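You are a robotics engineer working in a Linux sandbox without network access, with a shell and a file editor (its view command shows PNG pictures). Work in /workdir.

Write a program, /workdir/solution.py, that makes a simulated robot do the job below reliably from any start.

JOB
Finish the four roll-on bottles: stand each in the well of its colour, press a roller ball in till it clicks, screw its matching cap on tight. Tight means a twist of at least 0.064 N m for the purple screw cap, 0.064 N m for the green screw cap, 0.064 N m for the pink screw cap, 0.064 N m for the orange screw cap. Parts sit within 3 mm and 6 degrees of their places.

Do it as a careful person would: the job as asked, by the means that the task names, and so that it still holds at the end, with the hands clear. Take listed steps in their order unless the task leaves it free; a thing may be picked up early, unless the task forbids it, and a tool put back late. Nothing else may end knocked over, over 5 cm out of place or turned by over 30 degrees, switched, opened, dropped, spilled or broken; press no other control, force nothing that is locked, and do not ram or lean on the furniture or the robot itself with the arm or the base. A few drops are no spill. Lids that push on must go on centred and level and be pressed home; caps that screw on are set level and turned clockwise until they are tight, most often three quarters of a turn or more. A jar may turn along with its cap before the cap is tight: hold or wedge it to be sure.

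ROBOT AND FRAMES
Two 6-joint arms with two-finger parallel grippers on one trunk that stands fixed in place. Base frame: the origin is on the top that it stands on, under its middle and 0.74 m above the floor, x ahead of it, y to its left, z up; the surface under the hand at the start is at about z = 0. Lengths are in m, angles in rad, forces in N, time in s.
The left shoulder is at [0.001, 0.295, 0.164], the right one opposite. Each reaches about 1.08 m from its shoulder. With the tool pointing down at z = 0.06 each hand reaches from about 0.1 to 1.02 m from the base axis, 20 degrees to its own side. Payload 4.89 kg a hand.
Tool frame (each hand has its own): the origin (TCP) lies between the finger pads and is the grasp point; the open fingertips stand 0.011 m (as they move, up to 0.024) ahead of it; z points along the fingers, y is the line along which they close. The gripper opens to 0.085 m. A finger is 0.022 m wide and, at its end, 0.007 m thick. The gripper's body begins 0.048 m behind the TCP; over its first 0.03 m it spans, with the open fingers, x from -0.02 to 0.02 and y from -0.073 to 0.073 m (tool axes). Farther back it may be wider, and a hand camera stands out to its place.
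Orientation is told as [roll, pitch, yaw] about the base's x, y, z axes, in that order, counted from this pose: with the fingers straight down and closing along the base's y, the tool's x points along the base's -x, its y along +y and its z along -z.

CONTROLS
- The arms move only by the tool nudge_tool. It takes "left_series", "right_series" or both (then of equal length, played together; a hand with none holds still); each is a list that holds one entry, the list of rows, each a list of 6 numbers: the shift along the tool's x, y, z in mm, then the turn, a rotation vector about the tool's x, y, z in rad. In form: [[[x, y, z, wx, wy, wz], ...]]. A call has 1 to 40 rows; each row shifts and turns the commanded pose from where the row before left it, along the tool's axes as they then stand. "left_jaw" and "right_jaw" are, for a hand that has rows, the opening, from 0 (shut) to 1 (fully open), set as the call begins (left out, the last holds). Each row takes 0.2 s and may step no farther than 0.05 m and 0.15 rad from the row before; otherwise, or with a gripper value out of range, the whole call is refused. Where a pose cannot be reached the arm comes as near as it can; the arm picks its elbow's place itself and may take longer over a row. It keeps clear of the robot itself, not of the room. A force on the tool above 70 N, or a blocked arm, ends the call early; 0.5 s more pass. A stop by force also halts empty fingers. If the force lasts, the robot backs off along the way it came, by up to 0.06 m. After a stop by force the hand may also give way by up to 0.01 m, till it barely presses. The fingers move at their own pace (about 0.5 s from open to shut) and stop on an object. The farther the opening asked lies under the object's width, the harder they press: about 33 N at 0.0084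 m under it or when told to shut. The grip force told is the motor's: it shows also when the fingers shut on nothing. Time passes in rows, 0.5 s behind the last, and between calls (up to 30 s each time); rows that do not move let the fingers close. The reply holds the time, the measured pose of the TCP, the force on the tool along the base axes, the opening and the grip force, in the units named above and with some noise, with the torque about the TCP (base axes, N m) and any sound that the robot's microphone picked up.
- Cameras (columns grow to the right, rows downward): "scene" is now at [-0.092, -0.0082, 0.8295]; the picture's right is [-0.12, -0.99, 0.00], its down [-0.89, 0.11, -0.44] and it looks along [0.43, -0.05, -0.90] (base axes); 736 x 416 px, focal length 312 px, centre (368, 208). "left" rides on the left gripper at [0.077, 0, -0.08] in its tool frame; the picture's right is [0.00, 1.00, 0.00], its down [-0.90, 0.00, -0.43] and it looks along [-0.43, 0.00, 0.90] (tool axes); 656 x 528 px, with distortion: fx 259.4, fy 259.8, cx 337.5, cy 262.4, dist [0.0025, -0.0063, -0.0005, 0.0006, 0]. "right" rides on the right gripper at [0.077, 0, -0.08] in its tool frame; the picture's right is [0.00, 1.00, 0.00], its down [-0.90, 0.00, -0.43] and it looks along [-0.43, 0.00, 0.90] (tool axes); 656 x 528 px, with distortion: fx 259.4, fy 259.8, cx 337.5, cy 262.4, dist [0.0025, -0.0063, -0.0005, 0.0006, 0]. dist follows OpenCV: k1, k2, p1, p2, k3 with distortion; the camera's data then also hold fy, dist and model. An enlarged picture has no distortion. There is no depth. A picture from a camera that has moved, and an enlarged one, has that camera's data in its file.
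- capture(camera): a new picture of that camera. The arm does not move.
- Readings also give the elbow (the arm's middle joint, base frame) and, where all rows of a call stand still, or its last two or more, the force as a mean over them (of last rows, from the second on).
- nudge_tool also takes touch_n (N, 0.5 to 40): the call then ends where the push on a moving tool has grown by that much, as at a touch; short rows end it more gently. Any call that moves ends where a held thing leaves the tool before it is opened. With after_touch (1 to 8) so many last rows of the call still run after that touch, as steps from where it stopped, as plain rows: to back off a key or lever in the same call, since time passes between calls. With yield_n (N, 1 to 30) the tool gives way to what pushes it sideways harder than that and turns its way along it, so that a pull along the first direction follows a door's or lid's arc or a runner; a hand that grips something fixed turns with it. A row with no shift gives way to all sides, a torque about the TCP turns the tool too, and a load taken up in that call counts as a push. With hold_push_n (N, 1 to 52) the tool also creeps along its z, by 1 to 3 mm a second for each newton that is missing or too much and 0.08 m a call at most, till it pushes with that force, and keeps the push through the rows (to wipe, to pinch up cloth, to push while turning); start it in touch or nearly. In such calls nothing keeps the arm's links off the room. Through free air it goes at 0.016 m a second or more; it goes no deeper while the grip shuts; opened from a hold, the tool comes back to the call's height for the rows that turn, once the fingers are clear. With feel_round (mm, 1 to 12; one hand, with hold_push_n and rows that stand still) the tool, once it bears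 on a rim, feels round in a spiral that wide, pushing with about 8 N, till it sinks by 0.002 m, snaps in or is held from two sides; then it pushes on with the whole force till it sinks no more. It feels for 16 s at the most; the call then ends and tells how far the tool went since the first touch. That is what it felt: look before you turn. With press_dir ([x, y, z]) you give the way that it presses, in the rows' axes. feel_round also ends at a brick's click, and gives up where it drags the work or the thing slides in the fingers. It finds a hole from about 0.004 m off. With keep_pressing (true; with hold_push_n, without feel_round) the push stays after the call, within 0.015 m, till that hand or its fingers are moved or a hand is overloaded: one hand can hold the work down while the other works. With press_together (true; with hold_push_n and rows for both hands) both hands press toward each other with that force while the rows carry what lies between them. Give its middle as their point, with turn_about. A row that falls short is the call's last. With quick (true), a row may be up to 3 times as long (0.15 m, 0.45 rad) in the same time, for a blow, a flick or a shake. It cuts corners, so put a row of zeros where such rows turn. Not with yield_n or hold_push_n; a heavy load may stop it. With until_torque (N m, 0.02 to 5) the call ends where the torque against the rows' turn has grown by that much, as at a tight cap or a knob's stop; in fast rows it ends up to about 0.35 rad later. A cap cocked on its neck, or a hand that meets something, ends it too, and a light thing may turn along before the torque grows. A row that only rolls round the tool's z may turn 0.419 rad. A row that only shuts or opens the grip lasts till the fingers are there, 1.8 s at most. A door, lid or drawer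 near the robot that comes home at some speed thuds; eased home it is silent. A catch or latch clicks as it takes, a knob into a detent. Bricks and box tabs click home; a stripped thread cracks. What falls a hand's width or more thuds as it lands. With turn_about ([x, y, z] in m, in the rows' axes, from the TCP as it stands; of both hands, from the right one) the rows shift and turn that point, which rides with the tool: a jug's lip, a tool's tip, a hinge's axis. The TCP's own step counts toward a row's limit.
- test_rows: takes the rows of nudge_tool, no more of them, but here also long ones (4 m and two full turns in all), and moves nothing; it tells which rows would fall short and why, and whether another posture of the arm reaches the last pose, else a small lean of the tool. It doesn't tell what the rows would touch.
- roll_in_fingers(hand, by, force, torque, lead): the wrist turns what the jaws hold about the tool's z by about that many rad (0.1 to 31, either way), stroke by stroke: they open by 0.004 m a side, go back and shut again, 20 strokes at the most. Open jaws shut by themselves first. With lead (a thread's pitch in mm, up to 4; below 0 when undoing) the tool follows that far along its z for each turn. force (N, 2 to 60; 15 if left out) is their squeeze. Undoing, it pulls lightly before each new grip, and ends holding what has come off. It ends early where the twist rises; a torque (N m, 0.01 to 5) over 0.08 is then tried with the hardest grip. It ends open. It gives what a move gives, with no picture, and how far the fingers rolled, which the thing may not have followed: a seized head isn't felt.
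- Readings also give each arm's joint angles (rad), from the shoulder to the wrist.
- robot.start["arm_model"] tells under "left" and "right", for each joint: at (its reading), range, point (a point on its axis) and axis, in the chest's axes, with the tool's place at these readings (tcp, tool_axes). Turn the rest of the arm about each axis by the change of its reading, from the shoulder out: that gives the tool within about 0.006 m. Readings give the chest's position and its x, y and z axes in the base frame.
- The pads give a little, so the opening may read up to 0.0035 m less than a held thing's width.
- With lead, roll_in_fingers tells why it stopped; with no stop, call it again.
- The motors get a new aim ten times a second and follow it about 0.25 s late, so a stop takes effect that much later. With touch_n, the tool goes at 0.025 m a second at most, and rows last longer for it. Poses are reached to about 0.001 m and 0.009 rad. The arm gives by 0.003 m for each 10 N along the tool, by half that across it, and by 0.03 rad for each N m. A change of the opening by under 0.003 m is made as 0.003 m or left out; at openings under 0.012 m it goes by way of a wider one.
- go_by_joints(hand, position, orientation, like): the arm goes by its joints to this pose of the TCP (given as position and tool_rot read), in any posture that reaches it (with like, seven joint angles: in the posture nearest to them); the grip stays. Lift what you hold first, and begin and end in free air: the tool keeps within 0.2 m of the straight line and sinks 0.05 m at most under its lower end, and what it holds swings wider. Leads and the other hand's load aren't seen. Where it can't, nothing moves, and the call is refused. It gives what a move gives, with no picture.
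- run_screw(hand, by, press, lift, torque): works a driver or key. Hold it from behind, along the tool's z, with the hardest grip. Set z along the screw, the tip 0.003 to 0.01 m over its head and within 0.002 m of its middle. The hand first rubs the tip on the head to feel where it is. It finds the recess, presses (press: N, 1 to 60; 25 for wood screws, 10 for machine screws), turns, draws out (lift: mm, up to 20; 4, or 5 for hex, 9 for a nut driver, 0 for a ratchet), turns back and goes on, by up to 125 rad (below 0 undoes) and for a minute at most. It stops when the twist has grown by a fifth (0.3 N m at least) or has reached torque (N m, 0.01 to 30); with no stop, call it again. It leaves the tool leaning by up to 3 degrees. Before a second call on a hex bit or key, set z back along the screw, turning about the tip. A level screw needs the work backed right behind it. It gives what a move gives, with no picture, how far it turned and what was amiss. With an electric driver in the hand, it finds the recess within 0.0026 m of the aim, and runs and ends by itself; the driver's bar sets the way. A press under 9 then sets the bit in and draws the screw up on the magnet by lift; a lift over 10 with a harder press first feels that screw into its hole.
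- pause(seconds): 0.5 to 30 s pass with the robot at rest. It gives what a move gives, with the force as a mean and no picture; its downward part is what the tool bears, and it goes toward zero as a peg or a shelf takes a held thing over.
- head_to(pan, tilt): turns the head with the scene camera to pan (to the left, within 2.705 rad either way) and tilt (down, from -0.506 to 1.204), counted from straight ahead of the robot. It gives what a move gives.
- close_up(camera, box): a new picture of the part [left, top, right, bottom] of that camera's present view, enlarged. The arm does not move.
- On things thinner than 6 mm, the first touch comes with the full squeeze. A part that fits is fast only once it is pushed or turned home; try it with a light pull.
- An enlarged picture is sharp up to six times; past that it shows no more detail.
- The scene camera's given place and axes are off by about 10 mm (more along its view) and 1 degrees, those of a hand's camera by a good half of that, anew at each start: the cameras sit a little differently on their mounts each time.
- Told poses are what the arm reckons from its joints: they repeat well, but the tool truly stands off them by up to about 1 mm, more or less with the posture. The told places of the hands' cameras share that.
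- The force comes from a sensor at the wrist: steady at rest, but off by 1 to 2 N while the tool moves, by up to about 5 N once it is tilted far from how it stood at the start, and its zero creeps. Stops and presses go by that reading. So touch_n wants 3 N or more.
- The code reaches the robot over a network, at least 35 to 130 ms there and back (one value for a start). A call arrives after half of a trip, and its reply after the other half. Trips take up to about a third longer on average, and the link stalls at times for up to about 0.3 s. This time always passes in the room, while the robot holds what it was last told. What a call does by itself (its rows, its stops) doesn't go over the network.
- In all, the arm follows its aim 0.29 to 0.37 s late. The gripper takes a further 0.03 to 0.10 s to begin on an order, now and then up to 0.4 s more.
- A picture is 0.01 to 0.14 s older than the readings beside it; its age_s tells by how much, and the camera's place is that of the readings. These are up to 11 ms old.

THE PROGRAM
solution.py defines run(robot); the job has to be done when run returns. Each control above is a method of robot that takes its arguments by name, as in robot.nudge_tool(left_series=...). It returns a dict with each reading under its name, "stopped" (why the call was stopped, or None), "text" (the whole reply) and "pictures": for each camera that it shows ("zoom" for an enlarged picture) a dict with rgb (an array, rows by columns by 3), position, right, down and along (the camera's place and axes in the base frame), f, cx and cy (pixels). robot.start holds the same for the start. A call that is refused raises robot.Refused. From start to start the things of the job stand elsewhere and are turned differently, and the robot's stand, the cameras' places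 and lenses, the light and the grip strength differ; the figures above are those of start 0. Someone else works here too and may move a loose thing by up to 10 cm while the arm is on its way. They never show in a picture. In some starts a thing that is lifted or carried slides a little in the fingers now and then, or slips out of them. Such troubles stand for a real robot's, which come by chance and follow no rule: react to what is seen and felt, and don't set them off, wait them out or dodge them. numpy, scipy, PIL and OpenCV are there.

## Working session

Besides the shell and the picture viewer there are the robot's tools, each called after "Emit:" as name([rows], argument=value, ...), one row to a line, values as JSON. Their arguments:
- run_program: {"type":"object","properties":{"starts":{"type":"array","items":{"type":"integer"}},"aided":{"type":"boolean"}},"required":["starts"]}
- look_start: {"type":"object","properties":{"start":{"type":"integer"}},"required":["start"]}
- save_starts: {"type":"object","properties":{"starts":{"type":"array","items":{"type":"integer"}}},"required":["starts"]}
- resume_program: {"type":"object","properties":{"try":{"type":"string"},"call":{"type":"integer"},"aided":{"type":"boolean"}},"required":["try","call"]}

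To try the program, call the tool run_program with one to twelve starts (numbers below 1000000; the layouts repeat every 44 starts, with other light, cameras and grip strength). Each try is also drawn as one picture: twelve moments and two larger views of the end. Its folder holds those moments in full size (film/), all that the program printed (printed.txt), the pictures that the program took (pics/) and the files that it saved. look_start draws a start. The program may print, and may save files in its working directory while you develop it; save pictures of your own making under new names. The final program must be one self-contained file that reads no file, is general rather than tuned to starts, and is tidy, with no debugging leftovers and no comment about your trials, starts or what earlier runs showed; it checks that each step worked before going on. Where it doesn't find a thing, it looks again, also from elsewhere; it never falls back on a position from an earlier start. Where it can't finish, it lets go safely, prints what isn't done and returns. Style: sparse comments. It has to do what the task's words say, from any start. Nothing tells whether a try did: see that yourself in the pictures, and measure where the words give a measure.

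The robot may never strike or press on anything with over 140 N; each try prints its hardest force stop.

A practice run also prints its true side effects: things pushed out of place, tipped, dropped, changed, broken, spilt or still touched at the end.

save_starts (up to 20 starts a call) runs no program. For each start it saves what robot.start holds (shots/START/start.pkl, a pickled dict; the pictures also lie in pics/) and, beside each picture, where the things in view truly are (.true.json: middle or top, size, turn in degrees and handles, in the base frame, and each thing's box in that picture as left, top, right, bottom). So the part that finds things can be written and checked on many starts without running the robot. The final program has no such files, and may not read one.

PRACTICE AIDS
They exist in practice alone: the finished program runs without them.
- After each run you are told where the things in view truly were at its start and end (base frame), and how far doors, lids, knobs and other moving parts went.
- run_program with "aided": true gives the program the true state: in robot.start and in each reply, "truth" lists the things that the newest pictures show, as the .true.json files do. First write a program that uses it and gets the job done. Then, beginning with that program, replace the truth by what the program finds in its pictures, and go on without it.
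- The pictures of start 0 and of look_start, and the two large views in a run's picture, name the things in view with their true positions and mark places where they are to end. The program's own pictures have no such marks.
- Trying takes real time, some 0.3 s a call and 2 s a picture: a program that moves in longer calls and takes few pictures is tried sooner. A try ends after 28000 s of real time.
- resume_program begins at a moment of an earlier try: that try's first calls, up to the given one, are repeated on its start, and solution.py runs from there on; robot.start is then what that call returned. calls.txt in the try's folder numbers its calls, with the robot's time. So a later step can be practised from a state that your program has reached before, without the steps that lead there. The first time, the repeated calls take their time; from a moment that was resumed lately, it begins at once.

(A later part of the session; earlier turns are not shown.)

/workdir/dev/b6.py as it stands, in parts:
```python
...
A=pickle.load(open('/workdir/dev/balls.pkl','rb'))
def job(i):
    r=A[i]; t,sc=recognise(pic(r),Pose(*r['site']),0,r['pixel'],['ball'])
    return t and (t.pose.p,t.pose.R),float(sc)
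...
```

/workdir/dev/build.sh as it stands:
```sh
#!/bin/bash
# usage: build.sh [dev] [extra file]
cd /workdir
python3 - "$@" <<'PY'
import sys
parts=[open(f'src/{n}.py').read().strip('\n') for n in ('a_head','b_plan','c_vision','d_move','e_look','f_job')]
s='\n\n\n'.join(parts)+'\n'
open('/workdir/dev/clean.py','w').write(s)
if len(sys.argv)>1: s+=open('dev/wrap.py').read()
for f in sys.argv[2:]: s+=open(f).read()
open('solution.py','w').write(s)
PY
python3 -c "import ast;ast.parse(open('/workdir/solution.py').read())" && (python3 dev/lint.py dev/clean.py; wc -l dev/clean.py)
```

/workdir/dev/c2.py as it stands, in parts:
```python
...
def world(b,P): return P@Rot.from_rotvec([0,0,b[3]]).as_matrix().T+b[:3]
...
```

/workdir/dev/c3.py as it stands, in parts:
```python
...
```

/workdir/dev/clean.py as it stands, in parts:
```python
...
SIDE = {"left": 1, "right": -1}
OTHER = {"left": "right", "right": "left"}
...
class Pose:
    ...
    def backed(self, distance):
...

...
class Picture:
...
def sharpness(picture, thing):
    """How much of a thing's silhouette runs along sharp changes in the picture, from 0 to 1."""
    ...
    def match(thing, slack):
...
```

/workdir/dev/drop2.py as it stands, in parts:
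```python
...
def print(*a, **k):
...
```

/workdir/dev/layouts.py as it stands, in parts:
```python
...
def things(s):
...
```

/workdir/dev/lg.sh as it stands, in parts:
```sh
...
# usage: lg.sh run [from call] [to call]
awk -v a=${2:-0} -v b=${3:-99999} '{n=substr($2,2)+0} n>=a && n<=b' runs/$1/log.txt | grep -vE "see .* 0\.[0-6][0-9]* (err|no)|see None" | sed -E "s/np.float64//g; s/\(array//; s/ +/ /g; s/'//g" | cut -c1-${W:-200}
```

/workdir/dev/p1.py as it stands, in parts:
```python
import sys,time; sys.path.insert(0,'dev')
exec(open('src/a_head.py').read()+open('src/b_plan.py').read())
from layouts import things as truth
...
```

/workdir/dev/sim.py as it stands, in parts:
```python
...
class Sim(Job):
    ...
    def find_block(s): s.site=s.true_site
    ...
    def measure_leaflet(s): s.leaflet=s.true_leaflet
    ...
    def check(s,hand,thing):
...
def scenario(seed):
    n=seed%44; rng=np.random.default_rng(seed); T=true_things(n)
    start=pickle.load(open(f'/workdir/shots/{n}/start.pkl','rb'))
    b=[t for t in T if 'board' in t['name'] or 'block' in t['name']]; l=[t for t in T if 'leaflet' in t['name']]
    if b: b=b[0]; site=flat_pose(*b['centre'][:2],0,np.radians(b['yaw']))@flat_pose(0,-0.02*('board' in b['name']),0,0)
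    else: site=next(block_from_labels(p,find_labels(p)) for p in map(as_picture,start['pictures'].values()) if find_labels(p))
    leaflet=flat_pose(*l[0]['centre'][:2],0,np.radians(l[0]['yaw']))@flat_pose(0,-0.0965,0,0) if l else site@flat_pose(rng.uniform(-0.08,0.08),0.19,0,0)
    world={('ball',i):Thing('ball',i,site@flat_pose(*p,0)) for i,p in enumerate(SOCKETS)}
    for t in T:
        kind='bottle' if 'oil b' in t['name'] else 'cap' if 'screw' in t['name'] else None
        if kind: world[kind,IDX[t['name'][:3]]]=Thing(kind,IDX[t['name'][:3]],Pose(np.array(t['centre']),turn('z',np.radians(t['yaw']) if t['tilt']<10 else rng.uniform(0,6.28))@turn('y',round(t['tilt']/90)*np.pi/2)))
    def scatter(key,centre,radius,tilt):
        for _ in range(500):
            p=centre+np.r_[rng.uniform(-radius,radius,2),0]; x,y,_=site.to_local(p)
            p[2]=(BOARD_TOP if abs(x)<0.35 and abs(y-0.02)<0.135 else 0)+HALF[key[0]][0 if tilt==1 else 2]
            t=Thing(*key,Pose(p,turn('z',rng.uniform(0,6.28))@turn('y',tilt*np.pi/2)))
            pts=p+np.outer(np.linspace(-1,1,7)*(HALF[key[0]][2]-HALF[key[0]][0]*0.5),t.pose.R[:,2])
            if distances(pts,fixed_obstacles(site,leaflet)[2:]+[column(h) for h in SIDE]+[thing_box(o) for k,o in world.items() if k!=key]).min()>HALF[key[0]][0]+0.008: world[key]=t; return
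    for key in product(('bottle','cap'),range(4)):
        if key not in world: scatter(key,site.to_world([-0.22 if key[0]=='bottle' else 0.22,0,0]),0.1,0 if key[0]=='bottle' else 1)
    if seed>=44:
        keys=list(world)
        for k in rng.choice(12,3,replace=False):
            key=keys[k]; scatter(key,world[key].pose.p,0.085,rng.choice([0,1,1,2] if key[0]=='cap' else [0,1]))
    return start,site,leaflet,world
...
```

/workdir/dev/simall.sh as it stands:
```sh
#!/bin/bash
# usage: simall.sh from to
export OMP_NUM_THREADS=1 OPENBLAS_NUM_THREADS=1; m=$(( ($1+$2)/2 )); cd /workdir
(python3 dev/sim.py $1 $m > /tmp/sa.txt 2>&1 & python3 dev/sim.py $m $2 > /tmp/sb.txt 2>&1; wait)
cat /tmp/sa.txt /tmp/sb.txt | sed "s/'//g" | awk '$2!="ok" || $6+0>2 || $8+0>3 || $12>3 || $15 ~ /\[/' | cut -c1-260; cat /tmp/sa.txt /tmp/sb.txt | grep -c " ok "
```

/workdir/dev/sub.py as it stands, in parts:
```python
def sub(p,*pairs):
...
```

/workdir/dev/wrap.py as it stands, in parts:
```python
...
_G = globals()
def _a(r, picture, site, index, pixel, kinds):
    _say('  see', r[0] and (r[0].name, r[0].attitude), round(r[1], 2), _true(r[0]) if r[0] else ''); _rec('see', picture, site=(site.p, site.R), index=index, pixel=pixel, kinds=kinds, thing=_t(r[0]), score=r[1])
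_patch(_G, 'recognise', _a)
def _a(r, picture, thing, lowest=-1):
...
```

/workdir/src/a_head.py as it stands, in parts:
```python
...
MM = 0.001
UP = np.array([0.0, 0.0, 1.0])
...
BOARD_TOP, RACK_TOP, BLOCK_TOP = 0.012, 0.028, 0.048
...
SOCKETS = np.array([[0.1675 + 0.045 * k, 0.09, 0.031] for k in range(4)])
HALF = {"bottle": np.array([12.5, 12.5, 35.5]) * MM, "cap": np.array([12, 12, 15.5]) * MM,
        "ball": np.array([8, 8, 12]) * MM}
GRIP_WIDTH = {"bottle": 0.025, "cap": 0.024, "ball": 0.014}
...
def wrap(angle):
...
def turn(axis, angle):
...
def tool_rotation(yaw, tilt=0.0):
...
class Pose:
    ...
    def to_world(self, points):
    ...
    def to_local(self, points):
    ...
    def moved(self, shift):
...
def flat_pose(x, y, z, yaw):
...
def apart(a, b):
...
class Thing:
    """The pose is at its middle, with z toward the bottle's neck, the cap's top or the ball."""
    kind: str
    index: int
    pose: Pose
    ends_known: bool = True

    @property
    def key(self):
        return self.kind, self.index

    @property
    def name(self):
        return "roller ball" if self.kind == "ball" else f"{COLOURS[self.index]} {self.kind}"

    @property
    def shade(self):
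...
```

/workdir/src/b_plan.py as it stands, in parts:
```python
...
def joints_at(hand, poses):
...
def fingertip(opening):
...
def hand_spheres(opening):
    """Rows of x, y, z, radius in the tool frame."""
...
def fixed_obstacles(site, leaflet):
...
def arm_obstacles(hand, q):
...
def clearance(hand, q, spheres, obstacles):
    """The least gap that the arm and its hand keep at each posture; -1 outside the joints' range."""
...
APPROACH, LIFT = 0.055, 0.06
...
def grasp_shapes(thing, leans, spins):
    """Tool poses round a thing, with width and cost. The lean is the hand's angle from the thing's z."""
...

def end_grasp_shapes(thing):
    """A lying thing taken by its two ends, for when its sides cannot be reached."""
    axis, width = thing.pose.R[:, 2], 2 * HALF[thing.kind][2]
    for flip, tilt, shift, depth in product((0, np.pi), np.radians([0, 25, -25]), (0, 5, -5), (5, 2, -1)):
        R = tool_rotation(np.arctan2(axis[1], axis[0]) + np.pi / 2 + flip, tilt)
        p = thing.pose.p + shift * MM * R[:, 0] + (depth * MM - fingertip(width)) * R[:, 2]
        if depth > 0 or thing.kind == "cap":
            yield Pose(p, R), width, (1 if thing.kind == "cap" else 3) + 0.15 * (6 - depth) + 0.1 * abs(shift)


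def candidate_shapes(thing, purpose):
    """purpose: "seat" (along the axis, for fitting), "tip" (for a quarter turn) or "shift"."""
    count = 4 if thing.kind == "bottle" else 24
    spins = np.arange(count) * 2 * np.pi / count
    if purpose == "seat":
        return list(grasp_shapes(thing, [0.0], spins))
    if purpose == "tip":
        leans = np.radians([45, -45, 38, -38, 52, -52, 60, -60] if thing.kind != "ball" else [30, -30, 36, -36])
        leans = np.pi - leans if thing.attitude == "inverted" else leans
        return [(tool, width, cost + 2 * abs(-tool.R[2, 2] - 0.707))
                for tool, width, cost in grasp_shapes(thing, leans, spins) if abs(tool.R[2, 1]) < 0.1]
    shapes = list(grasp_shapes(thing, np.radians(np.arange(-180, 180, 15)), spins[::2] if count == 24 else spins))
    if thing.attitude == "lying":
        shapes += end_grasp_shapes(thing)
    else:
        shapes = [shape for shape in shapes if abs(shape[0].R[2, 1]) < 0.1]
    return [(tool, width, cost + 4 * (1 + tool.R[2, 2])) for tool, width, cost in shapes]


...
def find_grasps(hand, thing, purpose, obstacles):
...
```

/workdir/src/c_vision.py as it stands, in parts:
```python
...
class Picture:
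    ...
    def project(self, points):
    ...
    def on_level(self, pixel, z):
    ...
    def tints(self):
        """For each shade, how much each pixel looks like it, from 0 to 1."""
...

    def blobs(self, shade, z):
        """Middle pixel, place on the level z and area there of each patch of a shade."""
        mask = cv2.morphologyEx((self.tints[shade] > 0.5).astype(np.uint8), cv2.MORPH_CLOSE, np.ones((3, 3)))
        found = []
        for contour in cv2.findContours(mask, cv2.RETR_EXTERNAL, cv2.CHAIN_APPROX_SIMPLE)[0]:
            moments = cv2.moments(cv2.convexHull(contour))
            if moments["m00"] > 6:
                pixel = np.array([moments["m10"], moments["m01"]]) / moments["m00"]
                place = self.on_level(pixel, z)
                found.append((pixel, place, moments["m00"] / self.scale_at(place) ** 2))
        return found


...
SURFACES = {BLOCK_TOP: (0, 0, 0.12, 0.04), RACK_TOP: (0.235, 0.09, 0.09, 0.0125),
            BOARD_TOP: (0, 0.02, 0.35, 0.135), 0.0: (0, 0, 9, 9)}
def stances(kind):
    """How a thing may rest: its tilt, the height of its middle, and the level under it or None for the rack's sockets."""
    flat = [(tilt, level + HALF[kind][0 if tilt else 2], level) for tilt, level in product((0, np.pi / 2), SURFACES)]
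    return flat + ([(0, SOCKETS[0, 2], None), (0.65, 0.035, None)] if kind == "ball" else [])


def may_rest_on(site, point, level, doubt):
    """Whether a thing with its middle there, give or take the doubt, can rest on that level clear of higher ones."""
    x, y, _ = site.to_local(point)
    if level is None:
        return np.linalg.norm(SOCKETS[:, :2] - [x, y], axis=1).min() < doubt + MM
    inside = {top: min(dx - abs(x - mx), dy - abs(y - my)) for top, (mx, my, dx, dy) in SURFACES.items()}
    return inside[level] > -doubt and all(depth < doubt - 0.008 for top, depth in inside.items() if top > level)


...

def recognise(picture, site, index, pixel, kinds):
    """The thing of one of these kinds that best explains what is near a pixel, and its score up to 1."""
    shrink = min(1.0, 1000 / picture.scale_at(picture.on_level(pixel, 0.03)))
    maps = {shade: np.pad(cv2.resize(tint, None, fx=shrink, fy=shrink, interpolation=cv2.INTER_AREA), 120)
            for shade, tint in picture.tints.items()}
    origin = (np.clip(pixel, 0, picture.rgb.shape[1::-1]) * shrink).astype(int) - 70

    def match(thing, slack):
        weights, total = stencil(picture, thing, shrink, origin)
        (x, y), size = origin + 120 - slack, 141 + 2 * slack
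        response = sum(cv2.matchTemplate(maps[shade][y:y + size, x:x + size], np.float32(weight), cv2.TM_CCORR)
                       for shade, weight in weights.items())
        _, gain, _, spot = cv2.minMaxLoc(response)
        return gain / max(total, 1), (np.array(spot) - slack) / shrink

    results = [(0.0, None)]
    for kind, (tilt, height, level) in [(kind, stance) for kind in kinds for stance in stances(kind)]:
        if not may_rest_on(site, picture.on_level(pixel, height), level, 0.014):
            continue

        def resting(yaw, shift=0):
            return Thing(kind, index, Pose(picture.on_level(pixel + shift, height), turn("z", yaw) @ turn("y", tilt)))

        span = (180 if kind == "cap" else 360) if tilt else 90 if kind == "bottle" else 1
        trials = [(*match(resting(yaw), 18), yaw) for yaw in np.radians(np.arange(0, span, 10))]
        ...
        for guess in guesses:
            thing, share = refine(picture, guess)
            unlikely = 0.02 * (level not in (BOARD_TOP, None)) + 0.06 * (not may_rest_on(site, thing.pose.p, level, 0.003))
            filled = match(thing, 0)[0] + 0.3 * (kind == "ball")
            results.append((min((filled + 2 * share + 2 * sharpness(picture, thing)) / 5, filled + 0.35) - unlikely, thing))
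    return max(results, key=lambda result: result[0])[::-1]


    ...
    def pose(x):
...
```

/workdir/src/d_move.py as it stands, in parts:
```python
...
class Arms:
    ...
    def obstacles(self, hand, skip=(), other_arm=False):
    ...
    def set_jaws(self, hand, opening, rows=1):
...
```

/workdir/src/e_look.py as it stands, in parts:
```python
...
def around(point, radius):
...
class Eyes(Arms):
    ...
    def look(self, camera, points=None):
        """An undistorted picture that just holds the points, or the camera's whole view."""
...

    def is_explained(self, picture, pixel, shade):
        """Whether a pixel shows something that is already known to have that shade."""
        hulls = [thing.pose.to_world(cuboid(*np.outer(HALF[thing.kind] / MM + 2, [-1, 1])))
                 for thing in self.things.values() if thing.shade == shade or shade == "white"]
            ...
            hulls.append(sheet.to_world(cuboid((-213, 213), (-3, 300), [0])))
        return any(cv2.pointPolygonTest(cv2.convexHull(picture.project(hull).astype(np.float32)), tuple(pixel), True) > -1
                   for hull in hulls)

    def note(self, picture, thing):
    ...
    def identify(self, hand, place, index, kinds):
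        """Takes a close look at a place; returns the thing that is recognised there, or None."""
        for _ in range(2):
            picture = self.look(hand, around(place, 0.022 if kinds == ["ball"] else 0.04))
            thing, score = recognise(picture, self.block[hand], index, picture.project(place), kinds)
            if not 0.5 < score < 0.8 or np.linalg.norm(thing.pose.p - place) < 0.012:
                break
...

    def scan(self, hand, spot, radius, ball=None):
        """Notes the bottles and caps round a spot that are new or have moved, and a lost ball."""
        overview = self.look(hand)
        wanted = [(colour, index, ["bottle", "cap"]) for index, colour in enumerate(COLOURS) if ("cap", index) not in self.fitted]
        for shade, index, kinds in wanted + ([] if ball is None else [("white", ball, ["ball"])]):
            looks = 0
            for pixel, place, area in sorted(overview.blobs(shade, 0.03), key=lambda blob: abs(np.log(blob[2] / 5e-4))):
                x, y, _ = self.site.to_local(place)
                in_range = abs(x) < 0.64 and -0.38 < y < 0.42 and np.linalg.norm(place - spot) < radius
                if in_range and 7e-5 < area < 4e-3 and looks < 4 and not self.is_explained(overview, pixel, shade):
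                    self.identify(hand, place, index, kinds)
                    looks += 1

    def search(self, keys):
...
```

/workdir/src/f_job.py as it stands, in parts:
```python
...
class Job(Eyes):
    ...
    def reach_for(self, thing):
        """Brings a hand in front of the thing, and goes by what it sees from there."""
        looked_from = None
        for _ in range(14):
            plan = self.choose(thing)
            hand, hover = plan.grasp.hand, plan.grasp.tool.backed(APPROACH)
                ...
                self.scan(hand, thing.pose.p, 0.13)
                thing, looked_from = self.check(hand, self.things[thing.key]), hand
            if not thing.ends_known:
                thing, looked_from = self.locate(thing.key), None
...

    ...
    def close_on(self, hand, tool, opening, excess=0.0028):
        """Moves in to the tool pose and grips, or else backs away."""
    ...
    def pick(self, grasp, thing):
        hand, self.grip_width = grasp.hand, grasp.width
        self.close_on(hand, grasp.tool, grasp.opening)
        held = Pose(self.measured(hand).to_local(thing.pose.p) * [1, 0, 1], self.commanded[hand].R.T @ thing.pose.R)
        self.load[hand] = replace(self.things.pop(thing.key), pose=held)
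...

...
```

View /workdir/dev/m.png

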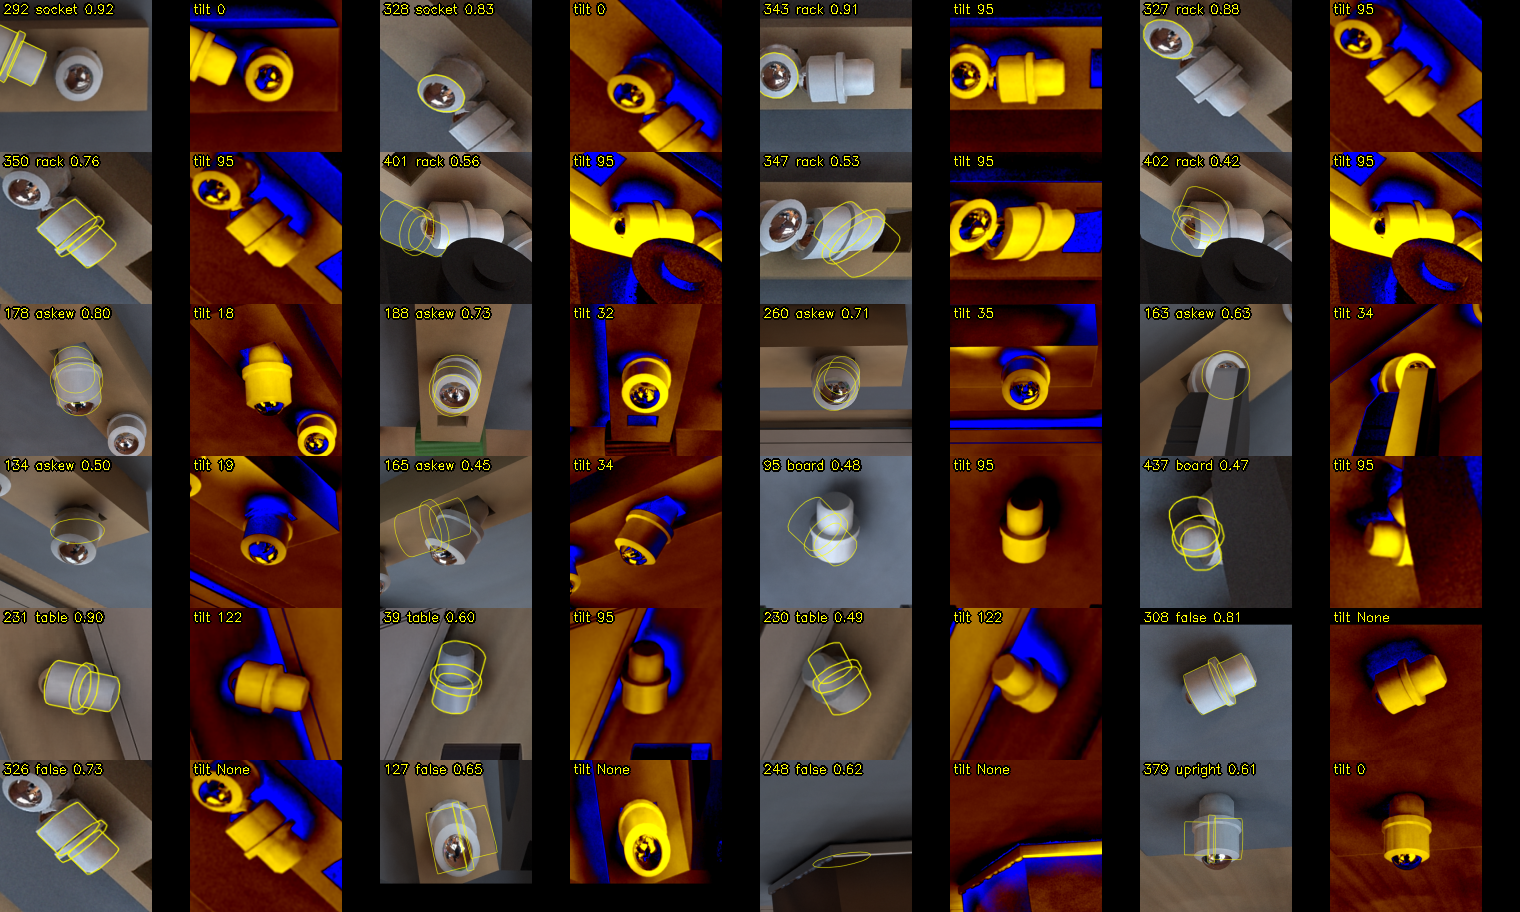

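```bash
cd /workdir; export OMP_NUM_THREADS=1 OPENBLAS_NUM_THREADS=1; cat > /tmp/p5.py <<'EOF'
import sys; sys.path.insert(0,'/workdir/dev')
from sub import sub
sub('src/a_head.py', '''    ends_known: bool = True
''', '''    ends_known: bool = True
    askew: bool = False     # a ball that leans out of its socket, toward the pose's x
''')
sub('src/c_vision.py', '''    def blobs(self, shade, z):
        """Middle pixel, place on the level z and area there of each patch of a shade."""
        mask = cv2.morphologyEx((self.tints[shade] > 0.5).astype(np.uint8), cv2.MORPH_CLOSE, np.ones((3, 3)))
''', '''    def blobs(self, shade, z, known=()):
        """Middle pixel, place on the level z and area there of each patch of a shade outside the known bodies."""
        mask = cv2.morphologyEx((self.tints[shade] > 0.5).astype(np.uint8), cv2.MORPH_CLOSE, np.ones((3, 3)))
        for corners in known:
            cv2.fillConvexPoly(mask, cv2.convexHull(self.project(corners).round().astype(np.int32)), 0)
''',
'''[(0, SOCKETS[0, 2], None), (0.65, 0.035, None)]''', '''[(0, SOCKETS[0, 2], None), (0.35, 0.035, None), (0.6, 0.035, None)]''',
'''def may_rest_on(site, point, level, doubt):
    """Whether a thing with its middle there, give or take the doubt, can rest on that level clear of higher ones."""
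    x, y, _ = site.to_local(point)
    if level is None:
        return np.linalg.norm(SOCKETS[:, :2] - [x, y], axis=1).min() < doubt + MM
    inside = {top: min(dx - abs(x - mx), dy - abs(y - my)) for top, (mx, my, dx, dy) in SURFACES.items()}
    return inside[level] > -doubt and all(depth < doubt - 0.008 for top, depth in inside.items() if top > level)
''', '''def nearest_socket(site, point):
    return min(site.to_world(SOCKETS), key=lambda socket: np.linalg.norm(socket - point))


def may_rest_on(site, eye, point, level, doubt):
    """Whether a thing with its middle there, give or take the doubt, can rest on that level and be seen."""
    if level is None:
        return np.linalg.norm((nearest_socket(site, point) - point)[:2]) < doubt + 0.002

    def inside(top, z):
        (x, y, _), (mx, my, dx, dy) = site.to_local(point + (eye - point) * max(z - point[2], 0) / eye[2]), SURFACES[top]
        return min(dx - abs(x - mx), dy - abs(y - my))

    return inside(level, 0) > -doubt and all(max(inside(top, 0) + 0.008, inside(top, top)) < doubt
                                             for top in SURFACES if top > level)


def socketed(site, ball):
    """A ball whose head stands a little beside a socket leans in it."""
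    socket = nearest_socket(site, ball.pose.p)
    x, y, z = ball.pose.to_world(0.008 * UP) - socket
    if ball.attitude == "upright" and 0.003 < np.hypot(x, y) < 0.013 and z > 0.005:
        return replace(ball, pose=flat_pose(*socket, np.arctan2(y, x)), askew=True)
    return replace(ball, pose=flat_pose(*ball.pose.p, 0)) if ball.attitude == "upright" else ball
''',
'''def recognise(picture, site, index, pixel, kinds):
    """The thing of one of these kinds that best explains what is near a pixel, and its score up to 1."""
''', '''def recognise(picture, site, index, pixel, kinds, taken=()):
    """The thing of one of these kinds that best explains what is near a pixel, off the taken places; its score up to 1."""
''',
'may_rest_on(site, picture.on_level(pixel, height), level, 0.014)', 'may_rest_on(site, picture.pose.p, picture.on_level(pixel, height), level, 0.014)',
'''            unlikely = 0.02 * (level not in (BOARD_TOP, None)) + 0.06 * (not may_rest_on(site, thing.pose.p, level, 0.003))
''', '''            if any(np.linalg.norm(picture.on_level(picture.project(thing.pose.p), p[2]) - p) < 0.011 for p in taken):
                continue
            unlikely = 0.02 * (level != BOARD_TOP and height != SOCKETS[0, 2])
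            unlikely += 0.06 * (not may_rest_on(site, picture.pose.p, thing.pose.p, level, 0.003))
''',
'''    return max(results, key=lambda result: result[0])[::-1]
''', '''    score, thing = max(results, key=lambda result: result[0])
    return socketed(site, thing) if thing and thing.kind == "ball" else thing, score
''')
sub('src/e_look.py', '''    def is_explained(self, picture, pixel, shade):
        """Whether a pixel shows something that is already known to have that shade."""
''', '''    def known_bodies(self, shade):
        """The corners of all that is already known to have that shade."""
''', '''        return any(cv2.pointPolygonTest(cv2.convexHull(picture.project(hull).astype(np.float32)), tuple(pixel), True) > -1
                   for hull in hulls)
''', '''        return hulls
''', '''            looks = 0
            for pixel, place, area in sorted(overview.blobs(shade, 0.03), key=lambda blob: abs(np.log(blob[2] / 5e-4))):
                x, y, _ = self.site.to_local(place)
                in_range = abs(x) < 0.64 and -0.38 < y < 0.42 and np.linalg.norm(place - spot) < radius
                if in_range and 7e-5 < area < 4e-3 and looks < 4 and not self.is_explained(overview, pixel, shade):
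                    self.identify(hand, place, index, kinds)
                    looks += 1
''', '''            tried = []
            while len(tried) < 4 and not (shade == "white" and ("ball", ball) in self.things):
                blobs = [(abs(np.log(area / (2e-4 if shade == "white" else 5e-4))) + 2 * np.linalg.norm(place - spot), place)
                         for _, place, area in overview.blobs(shade, 0.03, self.known_bodies(shade))
                         if 5e-5 < area < 4e-3 and is_in_range(place) and all((place != other).any() for other in tried)]
                if not blobs:
                    break
                tried.append(min(blobs, key=lambda blob: blob[0])[1])
                self.identify(hand, tried[-1], index, kinds)
''', '''        overview = self.look(hand)
        wanted =''', '''        def is_in_range(place):
            x, y, _ = self.site.to_local(place)
            return abs(x) < 0.64 and -0.38 < y < 0.42 and np.linalg.norm(place - spot) < radius

        overview = self.look(hand)
        wanted =''',
'''        for _ in range(2):
            picture = self.look(hand, around(place, 0.022 if kinds == ["ball"] else 0.04))
            thing, score = recognise(picture, self.block[hand], index, picture.project(place), kinds)
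''', '''        taken = [other.pose.p for other in self.things.values() if [other.kind] == kinds and other.index != index]
        for _ in range(2):
            picture = self.look(hand, around(place, 0.022 if kinds == ["ball"] else 0.04))
            thing, score = recognise(picture, self.block[hand], index, picture.project(place), kinds, taken)
''')
sub('src/b_plan.py', '''    """A lying thing taken by its two ends, for when its sides cannot be reached."""
    axis, width = thing.pose.R[:, 2], 2 * HALF[thing.kind][2]
    for flip, tilt, shift, depth in product((0, np.pi), np.radians([0, 25, -25]), (0, 5, -5), (5, 2, -1)):
        R = tool_rotation(np.arctan2(axis[1], axis[0]) + np.pi / 2 + flip, tilt)
        p = thing.pose.p + shift * MM * R[:, 0] + (depth * MM - fingertip(width)) * R[:, 2]
        if depth > 0 or thing.kind == "cap":
            yield Pose(p, R), width, (1 if thing.kind == "cap" else 3) + 0.15 * (6 - depth) + 0.1 * abs(shift)
''', '''    """A lying thing taken by its ends or at a slant, for when its sides cannot be reached squarely."""
    axis, (radius, _, half) = thing.pose.R[:, 2], HALF[thing.kind]
    for skew, tilt in product(np.arange(16) * np.pi / 8, np.radians([0, 25, -25])):
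        R = tool_rotation(np.arctan2(axis[1], axis[0]) + skew, tilt)
        width = 2 * (half * abs(np.sin(skew)) + radius * abs(np.cos(skew)))
        cost = 1 + 4 * abs(np.sin(2 * skew)) + (0.3 if thing.kind == "cap" else 2) * abs(np.sin(skew))
        for shift, depth in product((0, 5, -5), (5, 2, -1) if thing.kind == "cap" else (5, 2)):
            p = thing.pose.p + shift * MM * R[:, 0] + (depth * MM - fingertip(min(width, 0.05))) * R[:, 2]
            yield Pose(p, R), round(width, 3), cost + 0.15 * (6 - depth) + 0.1 * abs(shift)
''', 'def end_grasp_shapes(thing):', 'def makeshift_shapes(thing):', 'shapes += end_grasp_shapes(thing)', 'shapes += makeshift_shapes(thing)',
'''    if purpose == "seat":
        return list(grasp_shapes(thing, [0.0], spins))
''', '''    if thing.askew:
        return [(tool, width + 0.01, abs(tool.R[:, 0] @ thing.pose.R[:, 0]))
                for tool, width, _ in grasp_shapes(thing, [0.0], spins)]
    if purpose == "seat":
        return list(grasp_shapes(thing, [0.0], spins))
''', '''        shapes = [shape for shape in shapes if abs(shape[0].R[2, 1]) < 0.1]
''', '''        shapes = [(tool.moved(shift * MM * tool.R[:, 0]), width, cost + 0.1 * abs(shift)) for tool, width, cost in shapes
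                  for shift in ((0, 5, -5) if tool.R[2, 2] < -0.99 else (0,)) if abs(tool.R[2, 1]) < 0.1]
''')
sub('src/f_job.py', '''        hand, self.grip_width = grasp.hand, grasp.width
        self.close_on(hand, grasp.tool, grasp.opening)
''', '''        hand, self.grip_width = grasp.hand, GRIP_WIDTH[thing.kind]
        excess = grasp.width - self.grip_width + 0.0028
        self.close_on(hand, grasp.tool, grasp.opening, excess)
        if thing.askew:                             # the squeeze has righted it; let go, it drops into its socket
            self.set_jaws(hand, self.grip_width + 0.005, rows=4)
            self.close_on(hand, grasp.tool, grasp.opening, excess)
        self.grip_width = self.width(hand)
''', '''        looked_from = None
        for _ in range(14):
''', '''        looked_from = None
        for count in range(14):
''', '''                thing, looked_from = self.check(hand, self.things[thing.key]), hand
''', '''                seen, looked_from = self.check(hand, self.things[thing.key]), hand
            if count < 3 or seen.attitude != thing.attitude or apart(seen.pose, thing.pose)[0] > 0.004:
                thing = seen
''')
sub('dev/wrap.py', 'def _a(r, picture, site, index, pixel, kinds):', 'def _a(r, picture, site, index, pixel, kinds, taken=()):', '(r[0].name, r[0].attitude)', "(r[0].name, 'askew' if r[0].askew else r[0].attitude)")
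sub('dev/b6.py', "r['pixel'],['ball'])", "r['pixel'],['ball'],[np.array(b['centre']) for b in r['truth'] if b is not r['true'] and b!=r['true']])\n    if t and t.askew and r['cat']=='askew' and np.linalg.norm(t.pose.p-r['true']['centre'])<0.009: t.pose=Pose(np.array(r['true']['centre']),t.pose.R@turn('y',np.radians(r['true']['tilt'])))\n    elif t and t.askew: t.pose.R=turn('y',1)")
sub('dev/sim.py', "np.radians(t['yaw']) if t['tilt']<10 else rng.uniform(0,6.28)", "np.radians(t['yaw']+rng.choice([-90,90])+(seed>=44)*rng.normal(0,4))",
 "fixed_obstacles(site,leaflet)[2:]+[column", "fixed_obstacles(site,leaflet)[1+(p[2]-HALF[key[0]][0 if tilt==1 else 2]>0.005):]+[column", "HALF[key[0]][0]+0.008:", "HALF[key[0]][0]+0.003:")
EOF
python3 /tmp/p5.py; dev/build.sh dev dev/drop2.py; python3 dev/b6.py
```

```text
longest line 130
1703 dev/clean.py
socket 89 good 73 [83 86 88 90 91 92 92] bad: 539:89/e5/t0 552:88/e5/t0 290:88/e4/t0 128:88/e5/t0 555:87/e5/t0 545:87/e5/t0 535:87/e5/t0 129:87/e5/t0 547:86/e5/t0 544:86/e5/t0 538:86/e5/t0 364:86/e6/t0 546:85/e5/t0 503:85/e5/t0 531:84/e5/t0 328:83/e11/t0
upright 70 good 69 [75 89 90 91 91 92 93] bad: 379:61/e13/t90
askew 54 good 45 [63 75 80 84 90 92 93] bad: 180:72/e1/t90 260:71/e33/t90 175:68/e1/t0 136:66/e15/t0 257:65/e2/t0 164:58/e35/t90 134:50/e26/t0 165:45/e10/t90 155:43/e9/t90
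rack 31 good 25 [63 71 83 86 90 90 92] bad: 350:76/e24/t90 327:76/e24/t90 28:59/e224/t0 401:56/e22/t90 347:53/e8/t90 402:42/e18/t90
board 77 good 72 [69 75 78 85 90 92 95] bad: 207:57/e52/t90 95:48/e5/t90 437:47/e6/t90 213:47/e60/t90 246:35/e207/t90
table 17 good 14 [66 66 67 76 80 88 90] bad: 231:90/e3/t90 39:60/e4/t90 230:49/e2/t90
false 225 good 225 [ 7 21 27 36 42 46 62] bad: [(54, 124), (55, 79), (55, 208), (56, 126), (58, 123), (58, 336), (59, 125), (62, 248)]
```

```bash
cd /workdir; export OMP_NUM_THREADS=1 OPENBLAS_NUM_THREADS=1; cat > /tmp/t.py <<'EOF'
import sys; sys.path.insert(0,'/workdir/dev')
from b6 import *
import clean
for i in map(int,sys.argv[1:]):
    r=A[i]; p=pic(r); old=clean.refine; L=[]; site=Pose(*r['site'])
    def rf(picture,thing,lowest=-1):
        o=old(picture,thing,lowest); L.append(o); return o
    clean.refine=rf; print(i,job(i)[1],site.to_local(r['true']['centre']).round(4),site.to_local(p.pose.p).round(3)); clean.refine=old
    for th,sh in sorted(L,key=lambda o:-o[1]-sharpness(p,o[0]))[:6]: print('  ',(site.to_local(th.pose.p)/MM).round(1),th.pose.R[2,2].round(2),round(sh,2),round(sharpness(p,th),2))
EOF
python3 /tmp/t.py 350 328 260 136
```

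```text
350 0.763345636254832 [0.1938 0.0917 0.036 ] [ 0.263 -0.244  0.377]
   [189.6 108.7  20. ] 0.0 0.62 0.91
   [189.6 108.8  20. ] 0.0 0.61 0.92
   [189.7 108.8  20. ] 0.0 0.61 0.91
   [193.3  92.5  36. ] 0.0 0.51 0.92
   [193.8  90.5  35. ] 0.83 0.42 0.73
   [186.8 110.4  20. ] -0.0 0.44 0.66
328 0.8342570897149377 [0.2128 0.0903 0.031 ] [ 0.264 -0.244  0.376]
   [211.4  98.2  24. ] 1.0 0.96 0.99
   [189.5 110.4  20. ] 0.0 0.67 0.87
   [189.5 110.4  20. ] 0.0 0.66 0.87
   [189.5 110.4  20. ] 0.0 0.64 0.87
   [193.6  94.   36. ] 0.0 0.51 0.89
   [186.8 108.8  20. ] -0.0 0.51 0.7
260 0.7079968247022439 [0.1671 0.0855 0.035 ] [ 0.162 -0.065  0.12 ]
   [167.5 114.9  20. ] -0.0 0.62 0.9
   [167.8 115.   20. ] 0.0 0.62 0.84
   [167.4  87.1  35. ] 0.94 0.5 0.9
   [167.5  87.   35. ] 0.94 0.5 0.9
   [167.5  85.8  35. ] 0.83 0.47 0.9
   [166.3 115.2  20. ] -0.0 0.49 0.72
136 0.6622266471736823 [0.1699 0.0899 0.035 ] [0.294 0.007 0.111]
   [182.1  82.5  40. ] 1.0 0.46 1.0
   [137.3 145.7  35. ] 0.94 0.4 0.45
   [141.4 144.5  35. ] 0.83 0.42 0.43
   [141.4 144.7  35. ] 0.83 0.4 0.45
   [141.  144.5  35. ] 0.83 0.4 0.44
   [136.4 145.7  35. ] 0.94 0.35 0.46
```

```bash
cd /workdir; export OMP_NUM_THREADS=1 OPENBLAS_NUM_THREADS=1; cat > /tmp/p6.py <<'EOF'
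import sys; sys.path.insert(0,'/workdir/dev')
from sub import sub
sub('src/c_vision.py', '''            unlikely = 0.02 * (level != BOARD_TOP and height != SOCKETS[0, 2])
            unlikely += 0.06 * (not may_rest_on(site, picture.pose.p, thing.pose.p, level, 0.003))
''', '''            foot = thing.pose.to_world(-0.0075 * UP) if level is None else thing.pose.p
            unlikely = sum(0.06 * (not may_rest_on(site, picture.pose.p, foot, level, doubt)) for doubt in (0.003, 0.006, 0.009))
            unlikely += 0.02 * (level != BOARD_TOP and height != SOCKETS[0, 2])
''', '< doubt + 0.002', '< 1.2 * doubt',
'''    """A ball whose head stands a little beside a socket leans in it."""
''', '''    """A standing ball whose head is a little beside a socket leans in it."""
''',
'''    if ball.attitude == "upright" and 0.003 < np.hypot(x, y) < 0.013 and z > 0.005:
        return replace(ball, pose=flat_pose(*socket, np.arctan2(y, x)), askew=True)
    return replace(ball, pose=flat_pose(*ball.pose.p, 0)) if ball.attitude == "upright" else ball
''', '''    if 0.003 * ball.is_plumb < np.hypot(x, y) < 0.013 and z > 0.005:
        return replace(ball, pose=flat_pose(*socket, np.arctan2(y, x)), askew=True)
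    return replace(ball, pose=flat_pose(*ball.pose.p, 0))
''', 'if thing and thing.kind == "ball" else thing, score', 'if thing and (thing.kind, thing.attitude) == ("ball", "upright") else thing, score')
EOF
python3 /tmp/p6.py; dev/build.sh dev dev/drop2.py; python3 dev/b6.py; python3 dev/s2.py 024_start{7,8,13,14,15,16} 2>&1 | tail -8 | cut -c1-300
```

```text
longest line 130
1704 dev/clean.py
socket 89 good 88 [82 85 87 89 90 91 92] bad: 328:71/e11/t0
upright 70 good 69 [75 89 90 91 91 92 93] bad: 379:61/e13/t90
askew 54 good 46 [56 74 80 85 90 92 93] bad: 180:72/e1/t90 260:71/e33/t90 136:66/e15/t0 257:62/e34/t90 164:58/e35/t90 134:50/e26/t0 165:45/e10/t90 155:43/e9/t90
rack 31 good 25 [63 71 83 86 90 90 92] bad: 350:76/e24/t90 327:76/e24/t90 401:56/e22/t90 347:53/e8/t90 28:47/e224/t0 402:38/e28/t90
board 77 good 72 [69 75 78 85 90 92 95] bad: 207:55/e69/t90 95:48/e5/t90 437:47/e6/t90 213:46/e69/t90 246:23/e207/t90
table 17 good 14 [66 66 67 76 80 88 90] bad: 231:90/e3/t90 39:60/e4/t90 230:49/e2/t90
false 225 good 225 [ 0 21 26 35 42 46 62] bad: [(54, 124), (55, 79), (55, 208), (56, 126), (58, 123), (58, 336), (59, 125), (62, 248)]
bottle 2 true [0.77, 0.77, 0.79, 0.82, 0.87, 0.87] 14 maxerr 2.8 false [0.55, 0.52, 0.48, 0.48, 0.44]
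bottle 3 true [0.72, 0.83, 0.89, 0.89, 0.9, 0.91] 16 maxerr 2.8 false []
cap 0 true [0.85, 0.87, 0.87, 0.88, 0.88, 0.9] 23 maxerr 2.0 false [0.41]
cap 1 true [0.7, 0.79, 0.83, 0.84, 0.84, 0.86] 23 maxerr 2.0 false []
cap 2 true [0.88, 0.89, 0.9, 0.93, 0.94, 0.94] 29 maxerr 2.1 false [0.43]
cap 3 true [0.85, 0.86, 0.86, 0.87, 0.88, 0.88] 28 maxerr 3.5 false [0.69, 0.68]
ball 0 true [0.82, 0.83, 0.83, 0.85, 0.85, 0.85] 24 maxerr 1.8 false []
5
```

```bash
cd /workdir; export OMP_NUM_THREADS=1 OPENBLAS_NUM_THREADS=1; grep -hE "see \('(purple|green|pink|orange)" runs/024_start*/log.txt runs/025_start*/log.txt /dev/null -H | python3 -c "
import sys,re
seen=set()
for l in sys.stdin:
    m=re.match(r'runs/(\S+)/log.txt:\s*\S+ #(\d+)\s+see \((.*?)\) ([\d.]+) (?:err \[(.*)\]|no truth)',l)
    if not m: continue
    e=max(abs(float(v)) for v in m[5].split()) if m[5] else 999
    if float(m[4])>0.62 and e>5 and (m[1],m[3]) not in seen: seen.add((m[1],m[3])); print(m[1],m[2],m[3],m[4],m[5])
"; dev/simall.sh 0 44
```

```text
024_start16 42 'orange cap', 'lying' 0.69  74.5 272.4   0. 
024_start20 47 'purple bottle', 'upright' 0.64 -18.   61.4  -0.5
024_start4 191 'purple cap', 'lying' 0.66 136.4  -6.9   0. 
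025_start4 512 'purple cap', 'lying' 0.66 136.8  -6.6   0. 
2 FAIL [((cap, 3), lying, [0.343, -0.111, 0.024])] {put: 4, noway: 24, short: 5, rows: 1097} maxput 1 stroke 5.4 [orange cap: no way to it was found, orange cap: no way to it was found, orange cap: neither hand can get at it] 26s
33 FAIL [((cap, 1), lying, [0.367, -0.133, 0.012])] {put: 8, noway: 57, short: 36, rows: 1082} maxput 3 stroke 5.3 [green cap: there is no room to set it down, green cap: neither hand can get at it, green cap: neither hand can get at it] 54s
38 ok  {put: 9, noway: 5, short: 0, rows: 1230} maxput 3 stroke 5.3  13s
42
```

```bash
cd /workdir; export OMP_NUM_THREADS=1 OPENBLAS_NUM_THREADS=1; python3 dev/h1.py 024_start16:42 024_start20:47 025_start4:512; python3 - <<'EOF'
import cv2, numpy as np
a=cv2.imread('/workdir/dev/m.png')
b=np.hstack([cv2.imread(f'/workdir/shots/{s}/pics/000_scene.png') for s in (2,33)]); b=np.uint8(255*(b/255.)**.75)
b=cv2.resize(b,(a.shape[1],b.shape[0]*a.shape[1]//b.shape[1]))
cv2.imwrite('/workdir/dev/m.png',np.vstack([a,b]))
EOF
(python3 dev/sim.py 2 | grep noway | awk 'NR%6==1' | cut -c1-260) & (python3 dev/sim.py 33 > /tmp/33.txt; grep noway /tmp/33.txt | awk 'NR%9==1' | cut -c1-260); wait; grep -A12 "bring_home ('cap', 3)" runs/023_start2/log.txt | cut -c1-140 | sed 's/ \+/ /g'
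```

```text
  noway left None from [0.19 0.04 0.18] to [ 0.02 -0.24  0.1 ] gaps [0.041 0.04 ] other [0.041 0.028] q [[0.9, -0.2, 2.2, 2.0, 1.6, 2.6], [1.4, 0.5, 1.6, 2.1, 1.6, 0.4]] oq [-1.2 -0.5  1.1  0.6  1.6 -0. ]
  noway left None from [ 0.04 -0.23  0.09] to [ 0.02 -0.24  0.1 ] gaps [0.041 0.042] other [0.006 0.027] q [[1.2, 0.4, 1.8, 2.3, 1.1, -1.4], [1.4, 0.5, 1.6, 2.1, 1.6, -0.8]] oq [-1.2 -0.5  1.1  0.6  1.6 -0. ]
  noway left None from [ 0.04 -0.23  0.09] to [ 0.05 -0.24  0.09] gaps [0.041 0.04 ] other [ 0.006 -0.043] q [[1.2, 0.4, 1.8, 2.3, 1.1, -1.4], [1.2, 0.5, 1.6, 2.1, 1.1, -1.8]] oq [-1.2 -0.5  1.1  0.6  1.6 -0. ]
  noway left None from [ 0.04 -0.23  0.09] to [ 0.02 -0.24  0.1 ] gaps [0.041 0.042] other [0.006 0.027] q [[1.2, 0.4, 1.8, 2.3, 1.1, -1.4], [1.4, 0.5, 1.6, 2.1, 1.6, 1.2]] oq [-1.2 -0.5  1.1  0.6  1.6 -0. ]
2 FAIL [(('cap', 3), 'lying', [0.343, -0.111, 0.024])] {'put': 4, 'noway': 24, 'short': 5, 'rows': 1048} maxput 1 stroke 5.4 ['orange cap: no way to it was found', 'orange cap: no way to it was found', 'orange cap: neither hand can get at it'] 26s
  noway left None from [0.22 0.13 0.18] to [-0.   -0.28  0.09] gaps [0.041 0.02 ] other [0.041 0.008] q [[0.6, -0.4, 2.3, 1.9, 1.6, 1.3], [1.5, 0.6, 1.4, 2.1, 1.6, -0.5]] oq [-1.2 -0.5  1.1  0.6  1.6 -0. ]
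  noway left ('cap', 1) from [-0.   -0.28  0.09] to [ 0.29 -0.03  0.09] gaps [0.026 0.037] other [0.026 0.037] q [[1.4, 0.5, 1.7, 2.4, 1.4, -0.6], [1.0, 0.2, 2.0, 2.3, 1.8, 1.5]] oq [-1.2 -0.5  1.1  0.6  1.6 -0. ]
  noway left ('cap', 1) from [-0.   -0.28  0.09] to [0.26 0.25 0.09] gaps [0.026 0.037] other [0.026 0.037] q [[1.4, 0.5, 1.7, 2.4, 1.4, -0.6], [0.3, -0.3, 2.5, 2.0, 1.7, 2.5]] oq [-1.2 -0.5  1.1  0.6  1.6 -0. ]
```

View /workdir/dev/m.png

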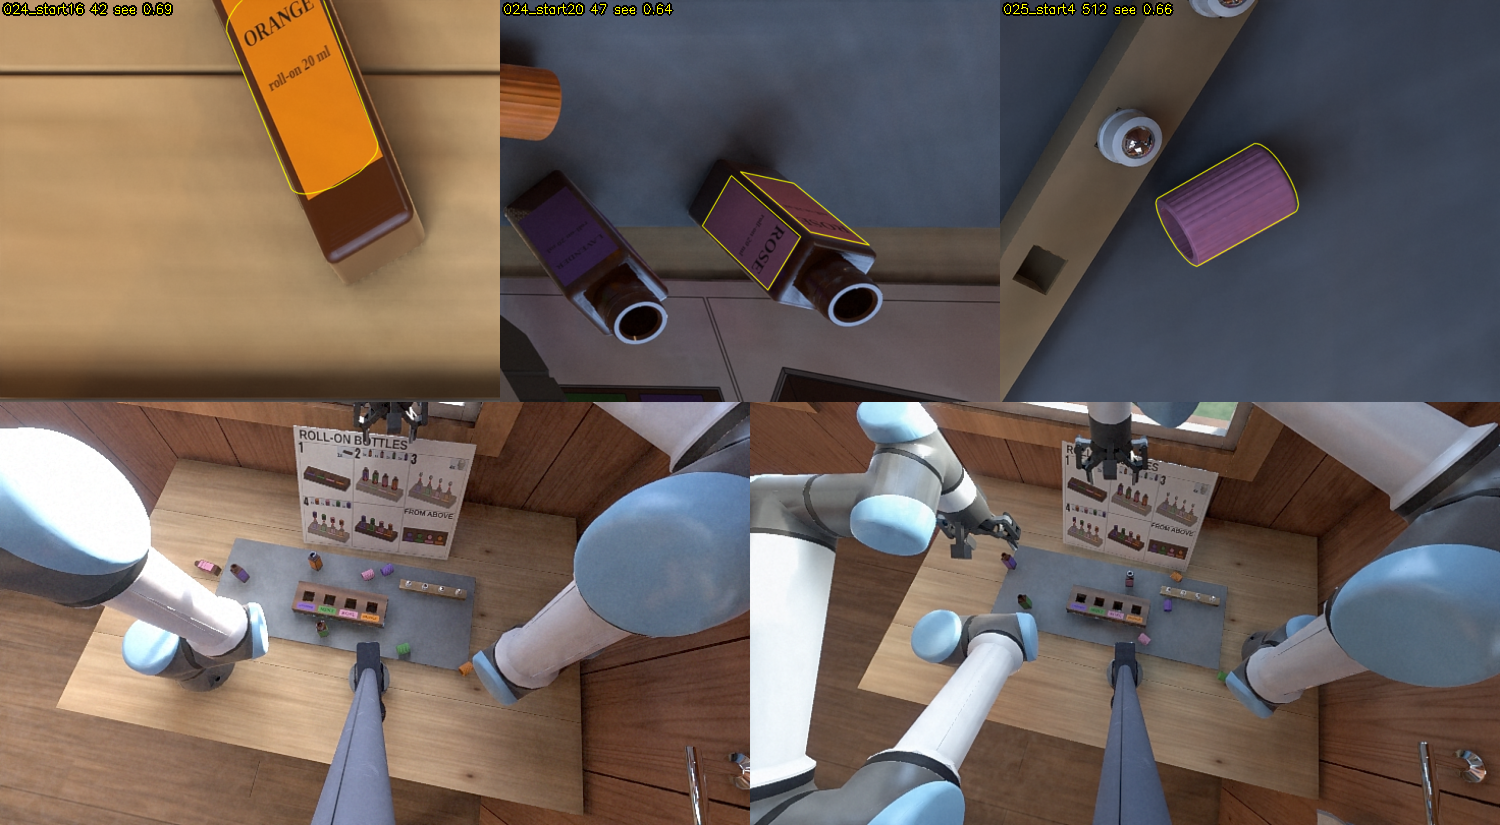

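```bash
cd /workdir; export OMP_NUM_THREADS=1 OPENBLAS_NUM_THREADS=1; cut -c1-130 /tmp/33.txt | awk '{k=$1$2$3$4$5$6$7$8} k!=p{print} {p=k}' | head -20; cat > /tmp/t.py <<'EOF'
import sys; sys.path.insert(0,'/workdir/dev')
from sim import *
np.set_printoptions(suppress=True,linewidth=200)
for seed,key in ((2,('cap',3)),(33,('cap',1))):
    j=Sim(*scenario(seed)); j.find_block(); j.measure_leaflet(); t=j.world[key]; print(seed,t.pose.p,t.pose.R[:,2].round(2))
    stands=np.array([[swing, lift, reach - lift, reach, np.pi / 2, 0] for swing, lift, reach in product(np.arange(-1.2, 1.3, 0.3), (-0.75, -0.45, -0.15), (0.6, 1.05, 1.35, 1.65))])
    safe=clearance('right',stands,hand_spheres(0.085),j.obstacles('right'))>0.02
    print('safe swings',sorted(set(stands[safe][:,0].round(1))))
    for purpose,h in product(('tip','shift'),SIDE):
        G=find_grasps(h,t,purpose,j.obstacles(h)); print(' ',purpose,h,len(G))
        for g in G[:30:6]:
            q=joints_at(h,[g.tool,g.tool.backed(APPROACH)])
            best=max((clearance(h,q,hand_spheres(0.04),arm_obstacles(OTHER[h],s)).min(),tuple(s[:3].round(2))) for s in stands[safe])
            print('    ',round(g.cost,1),q[0].round(1),round(best[0],3),np.array(best[1]))
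EOF
python3 /tmp/t.py | sed 's/np.float64//g'
```

```text
('cap', 0) tip left -> upright [0.06  0.105 0.027]
  noway left None from [0.22 0.13 0.18] to [-0.   -0.28  0.09] gaps [0.041 0.02 ] other [0.041 0.008] q [[0.6, -0.4, 2.3, 1.9, 1.6
  noway left ('cap', 1) from [-0.   -0.28  0.09] to [ 0.29 -0.03  0.09] gaps [0.026 0.037] other [0.026 0.037] q [[1.4, 0.5, 1.7, 
('cap', 1) shift left -> lying [-0.3    0.105  0.024]
('cap', 1) tip left -> upright [-0.24   0.045  0.027]
('cap', 2) tip left -> upright [0.06  0.105 0.027]
('cap', 3) tip left -> upright [-0.18   0.105  0.027]
33 ok  {'put': 6, 'noway': 26, 'short': 0, 'rows': 1057} maxput 3 stroke 5.3 ['green cap: there is no room to set it down'] 30s
2 [ 0.017 -0.242  0.024] [-0.52  0.86  0.  ]
safe swings [(-1.2), (-0.9), (-0.6), (-0.3), (0.0), (0.3), (0.6)]
  tip left 0
  tip right 0
  shift left 219
     4.9 [1.4 0.6 1.6 2.2 1.6 0.4] 0.028 [-1.2  -0.45  1.05]
     6.4 [1.4 0.7 1.4 1.8 1.5 0.4] -0.031 [-1.2  -0.45  1.05]
     6.8 [ 1.3  0.5  1.8  2.5  1.1 -1.3] 0.006 [-1.2  -0.45  1.05]
     6.9 [ 1.4  0.6  1.6  2.2  1.6 -1.2] 0.023 [-1.2  -0.45  1.05]
     7.3 [ 1.3  0.5  1.8  2.5  1.1 -1.3] 0.005 [-1.2  -0.45  1.05]
  shift right 0
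33 [-0.004 -0.282  0.012] [-0.42 -0.91  0.  ]
safe swings [(-1.2), (-0.9), (-0.6), (-0.3), (0.0), (0.3), (0.6), (0.9)]
  tip left 0
  tip right 0
  shift left 134
     4.9 [ 1.5  0.7  1.5  2.2  1.6 -0.5] 0.008 [-1.2  -0.45  1.05]
     5.5 [1.5 0.7 1.5 2.2 1.6 2.6] 0.007 [-1.2  -0.45  1.05]
     6.5 [ 1.5  0.7  1.5  2.2  1.6 -0.5] 0.013 [-1.2  -0.45  1.05]
     7.0 [ 1.5  0.7  1.5  2.2  1.6 -0.5] 0.003 [-1.2  -0.45  1.05]
     7.4 [ 1.5  0.7  1.5  2.1  1.6 -0.5] 0.002 [-1.2  -0.45  1.05]
  shift right 0
```

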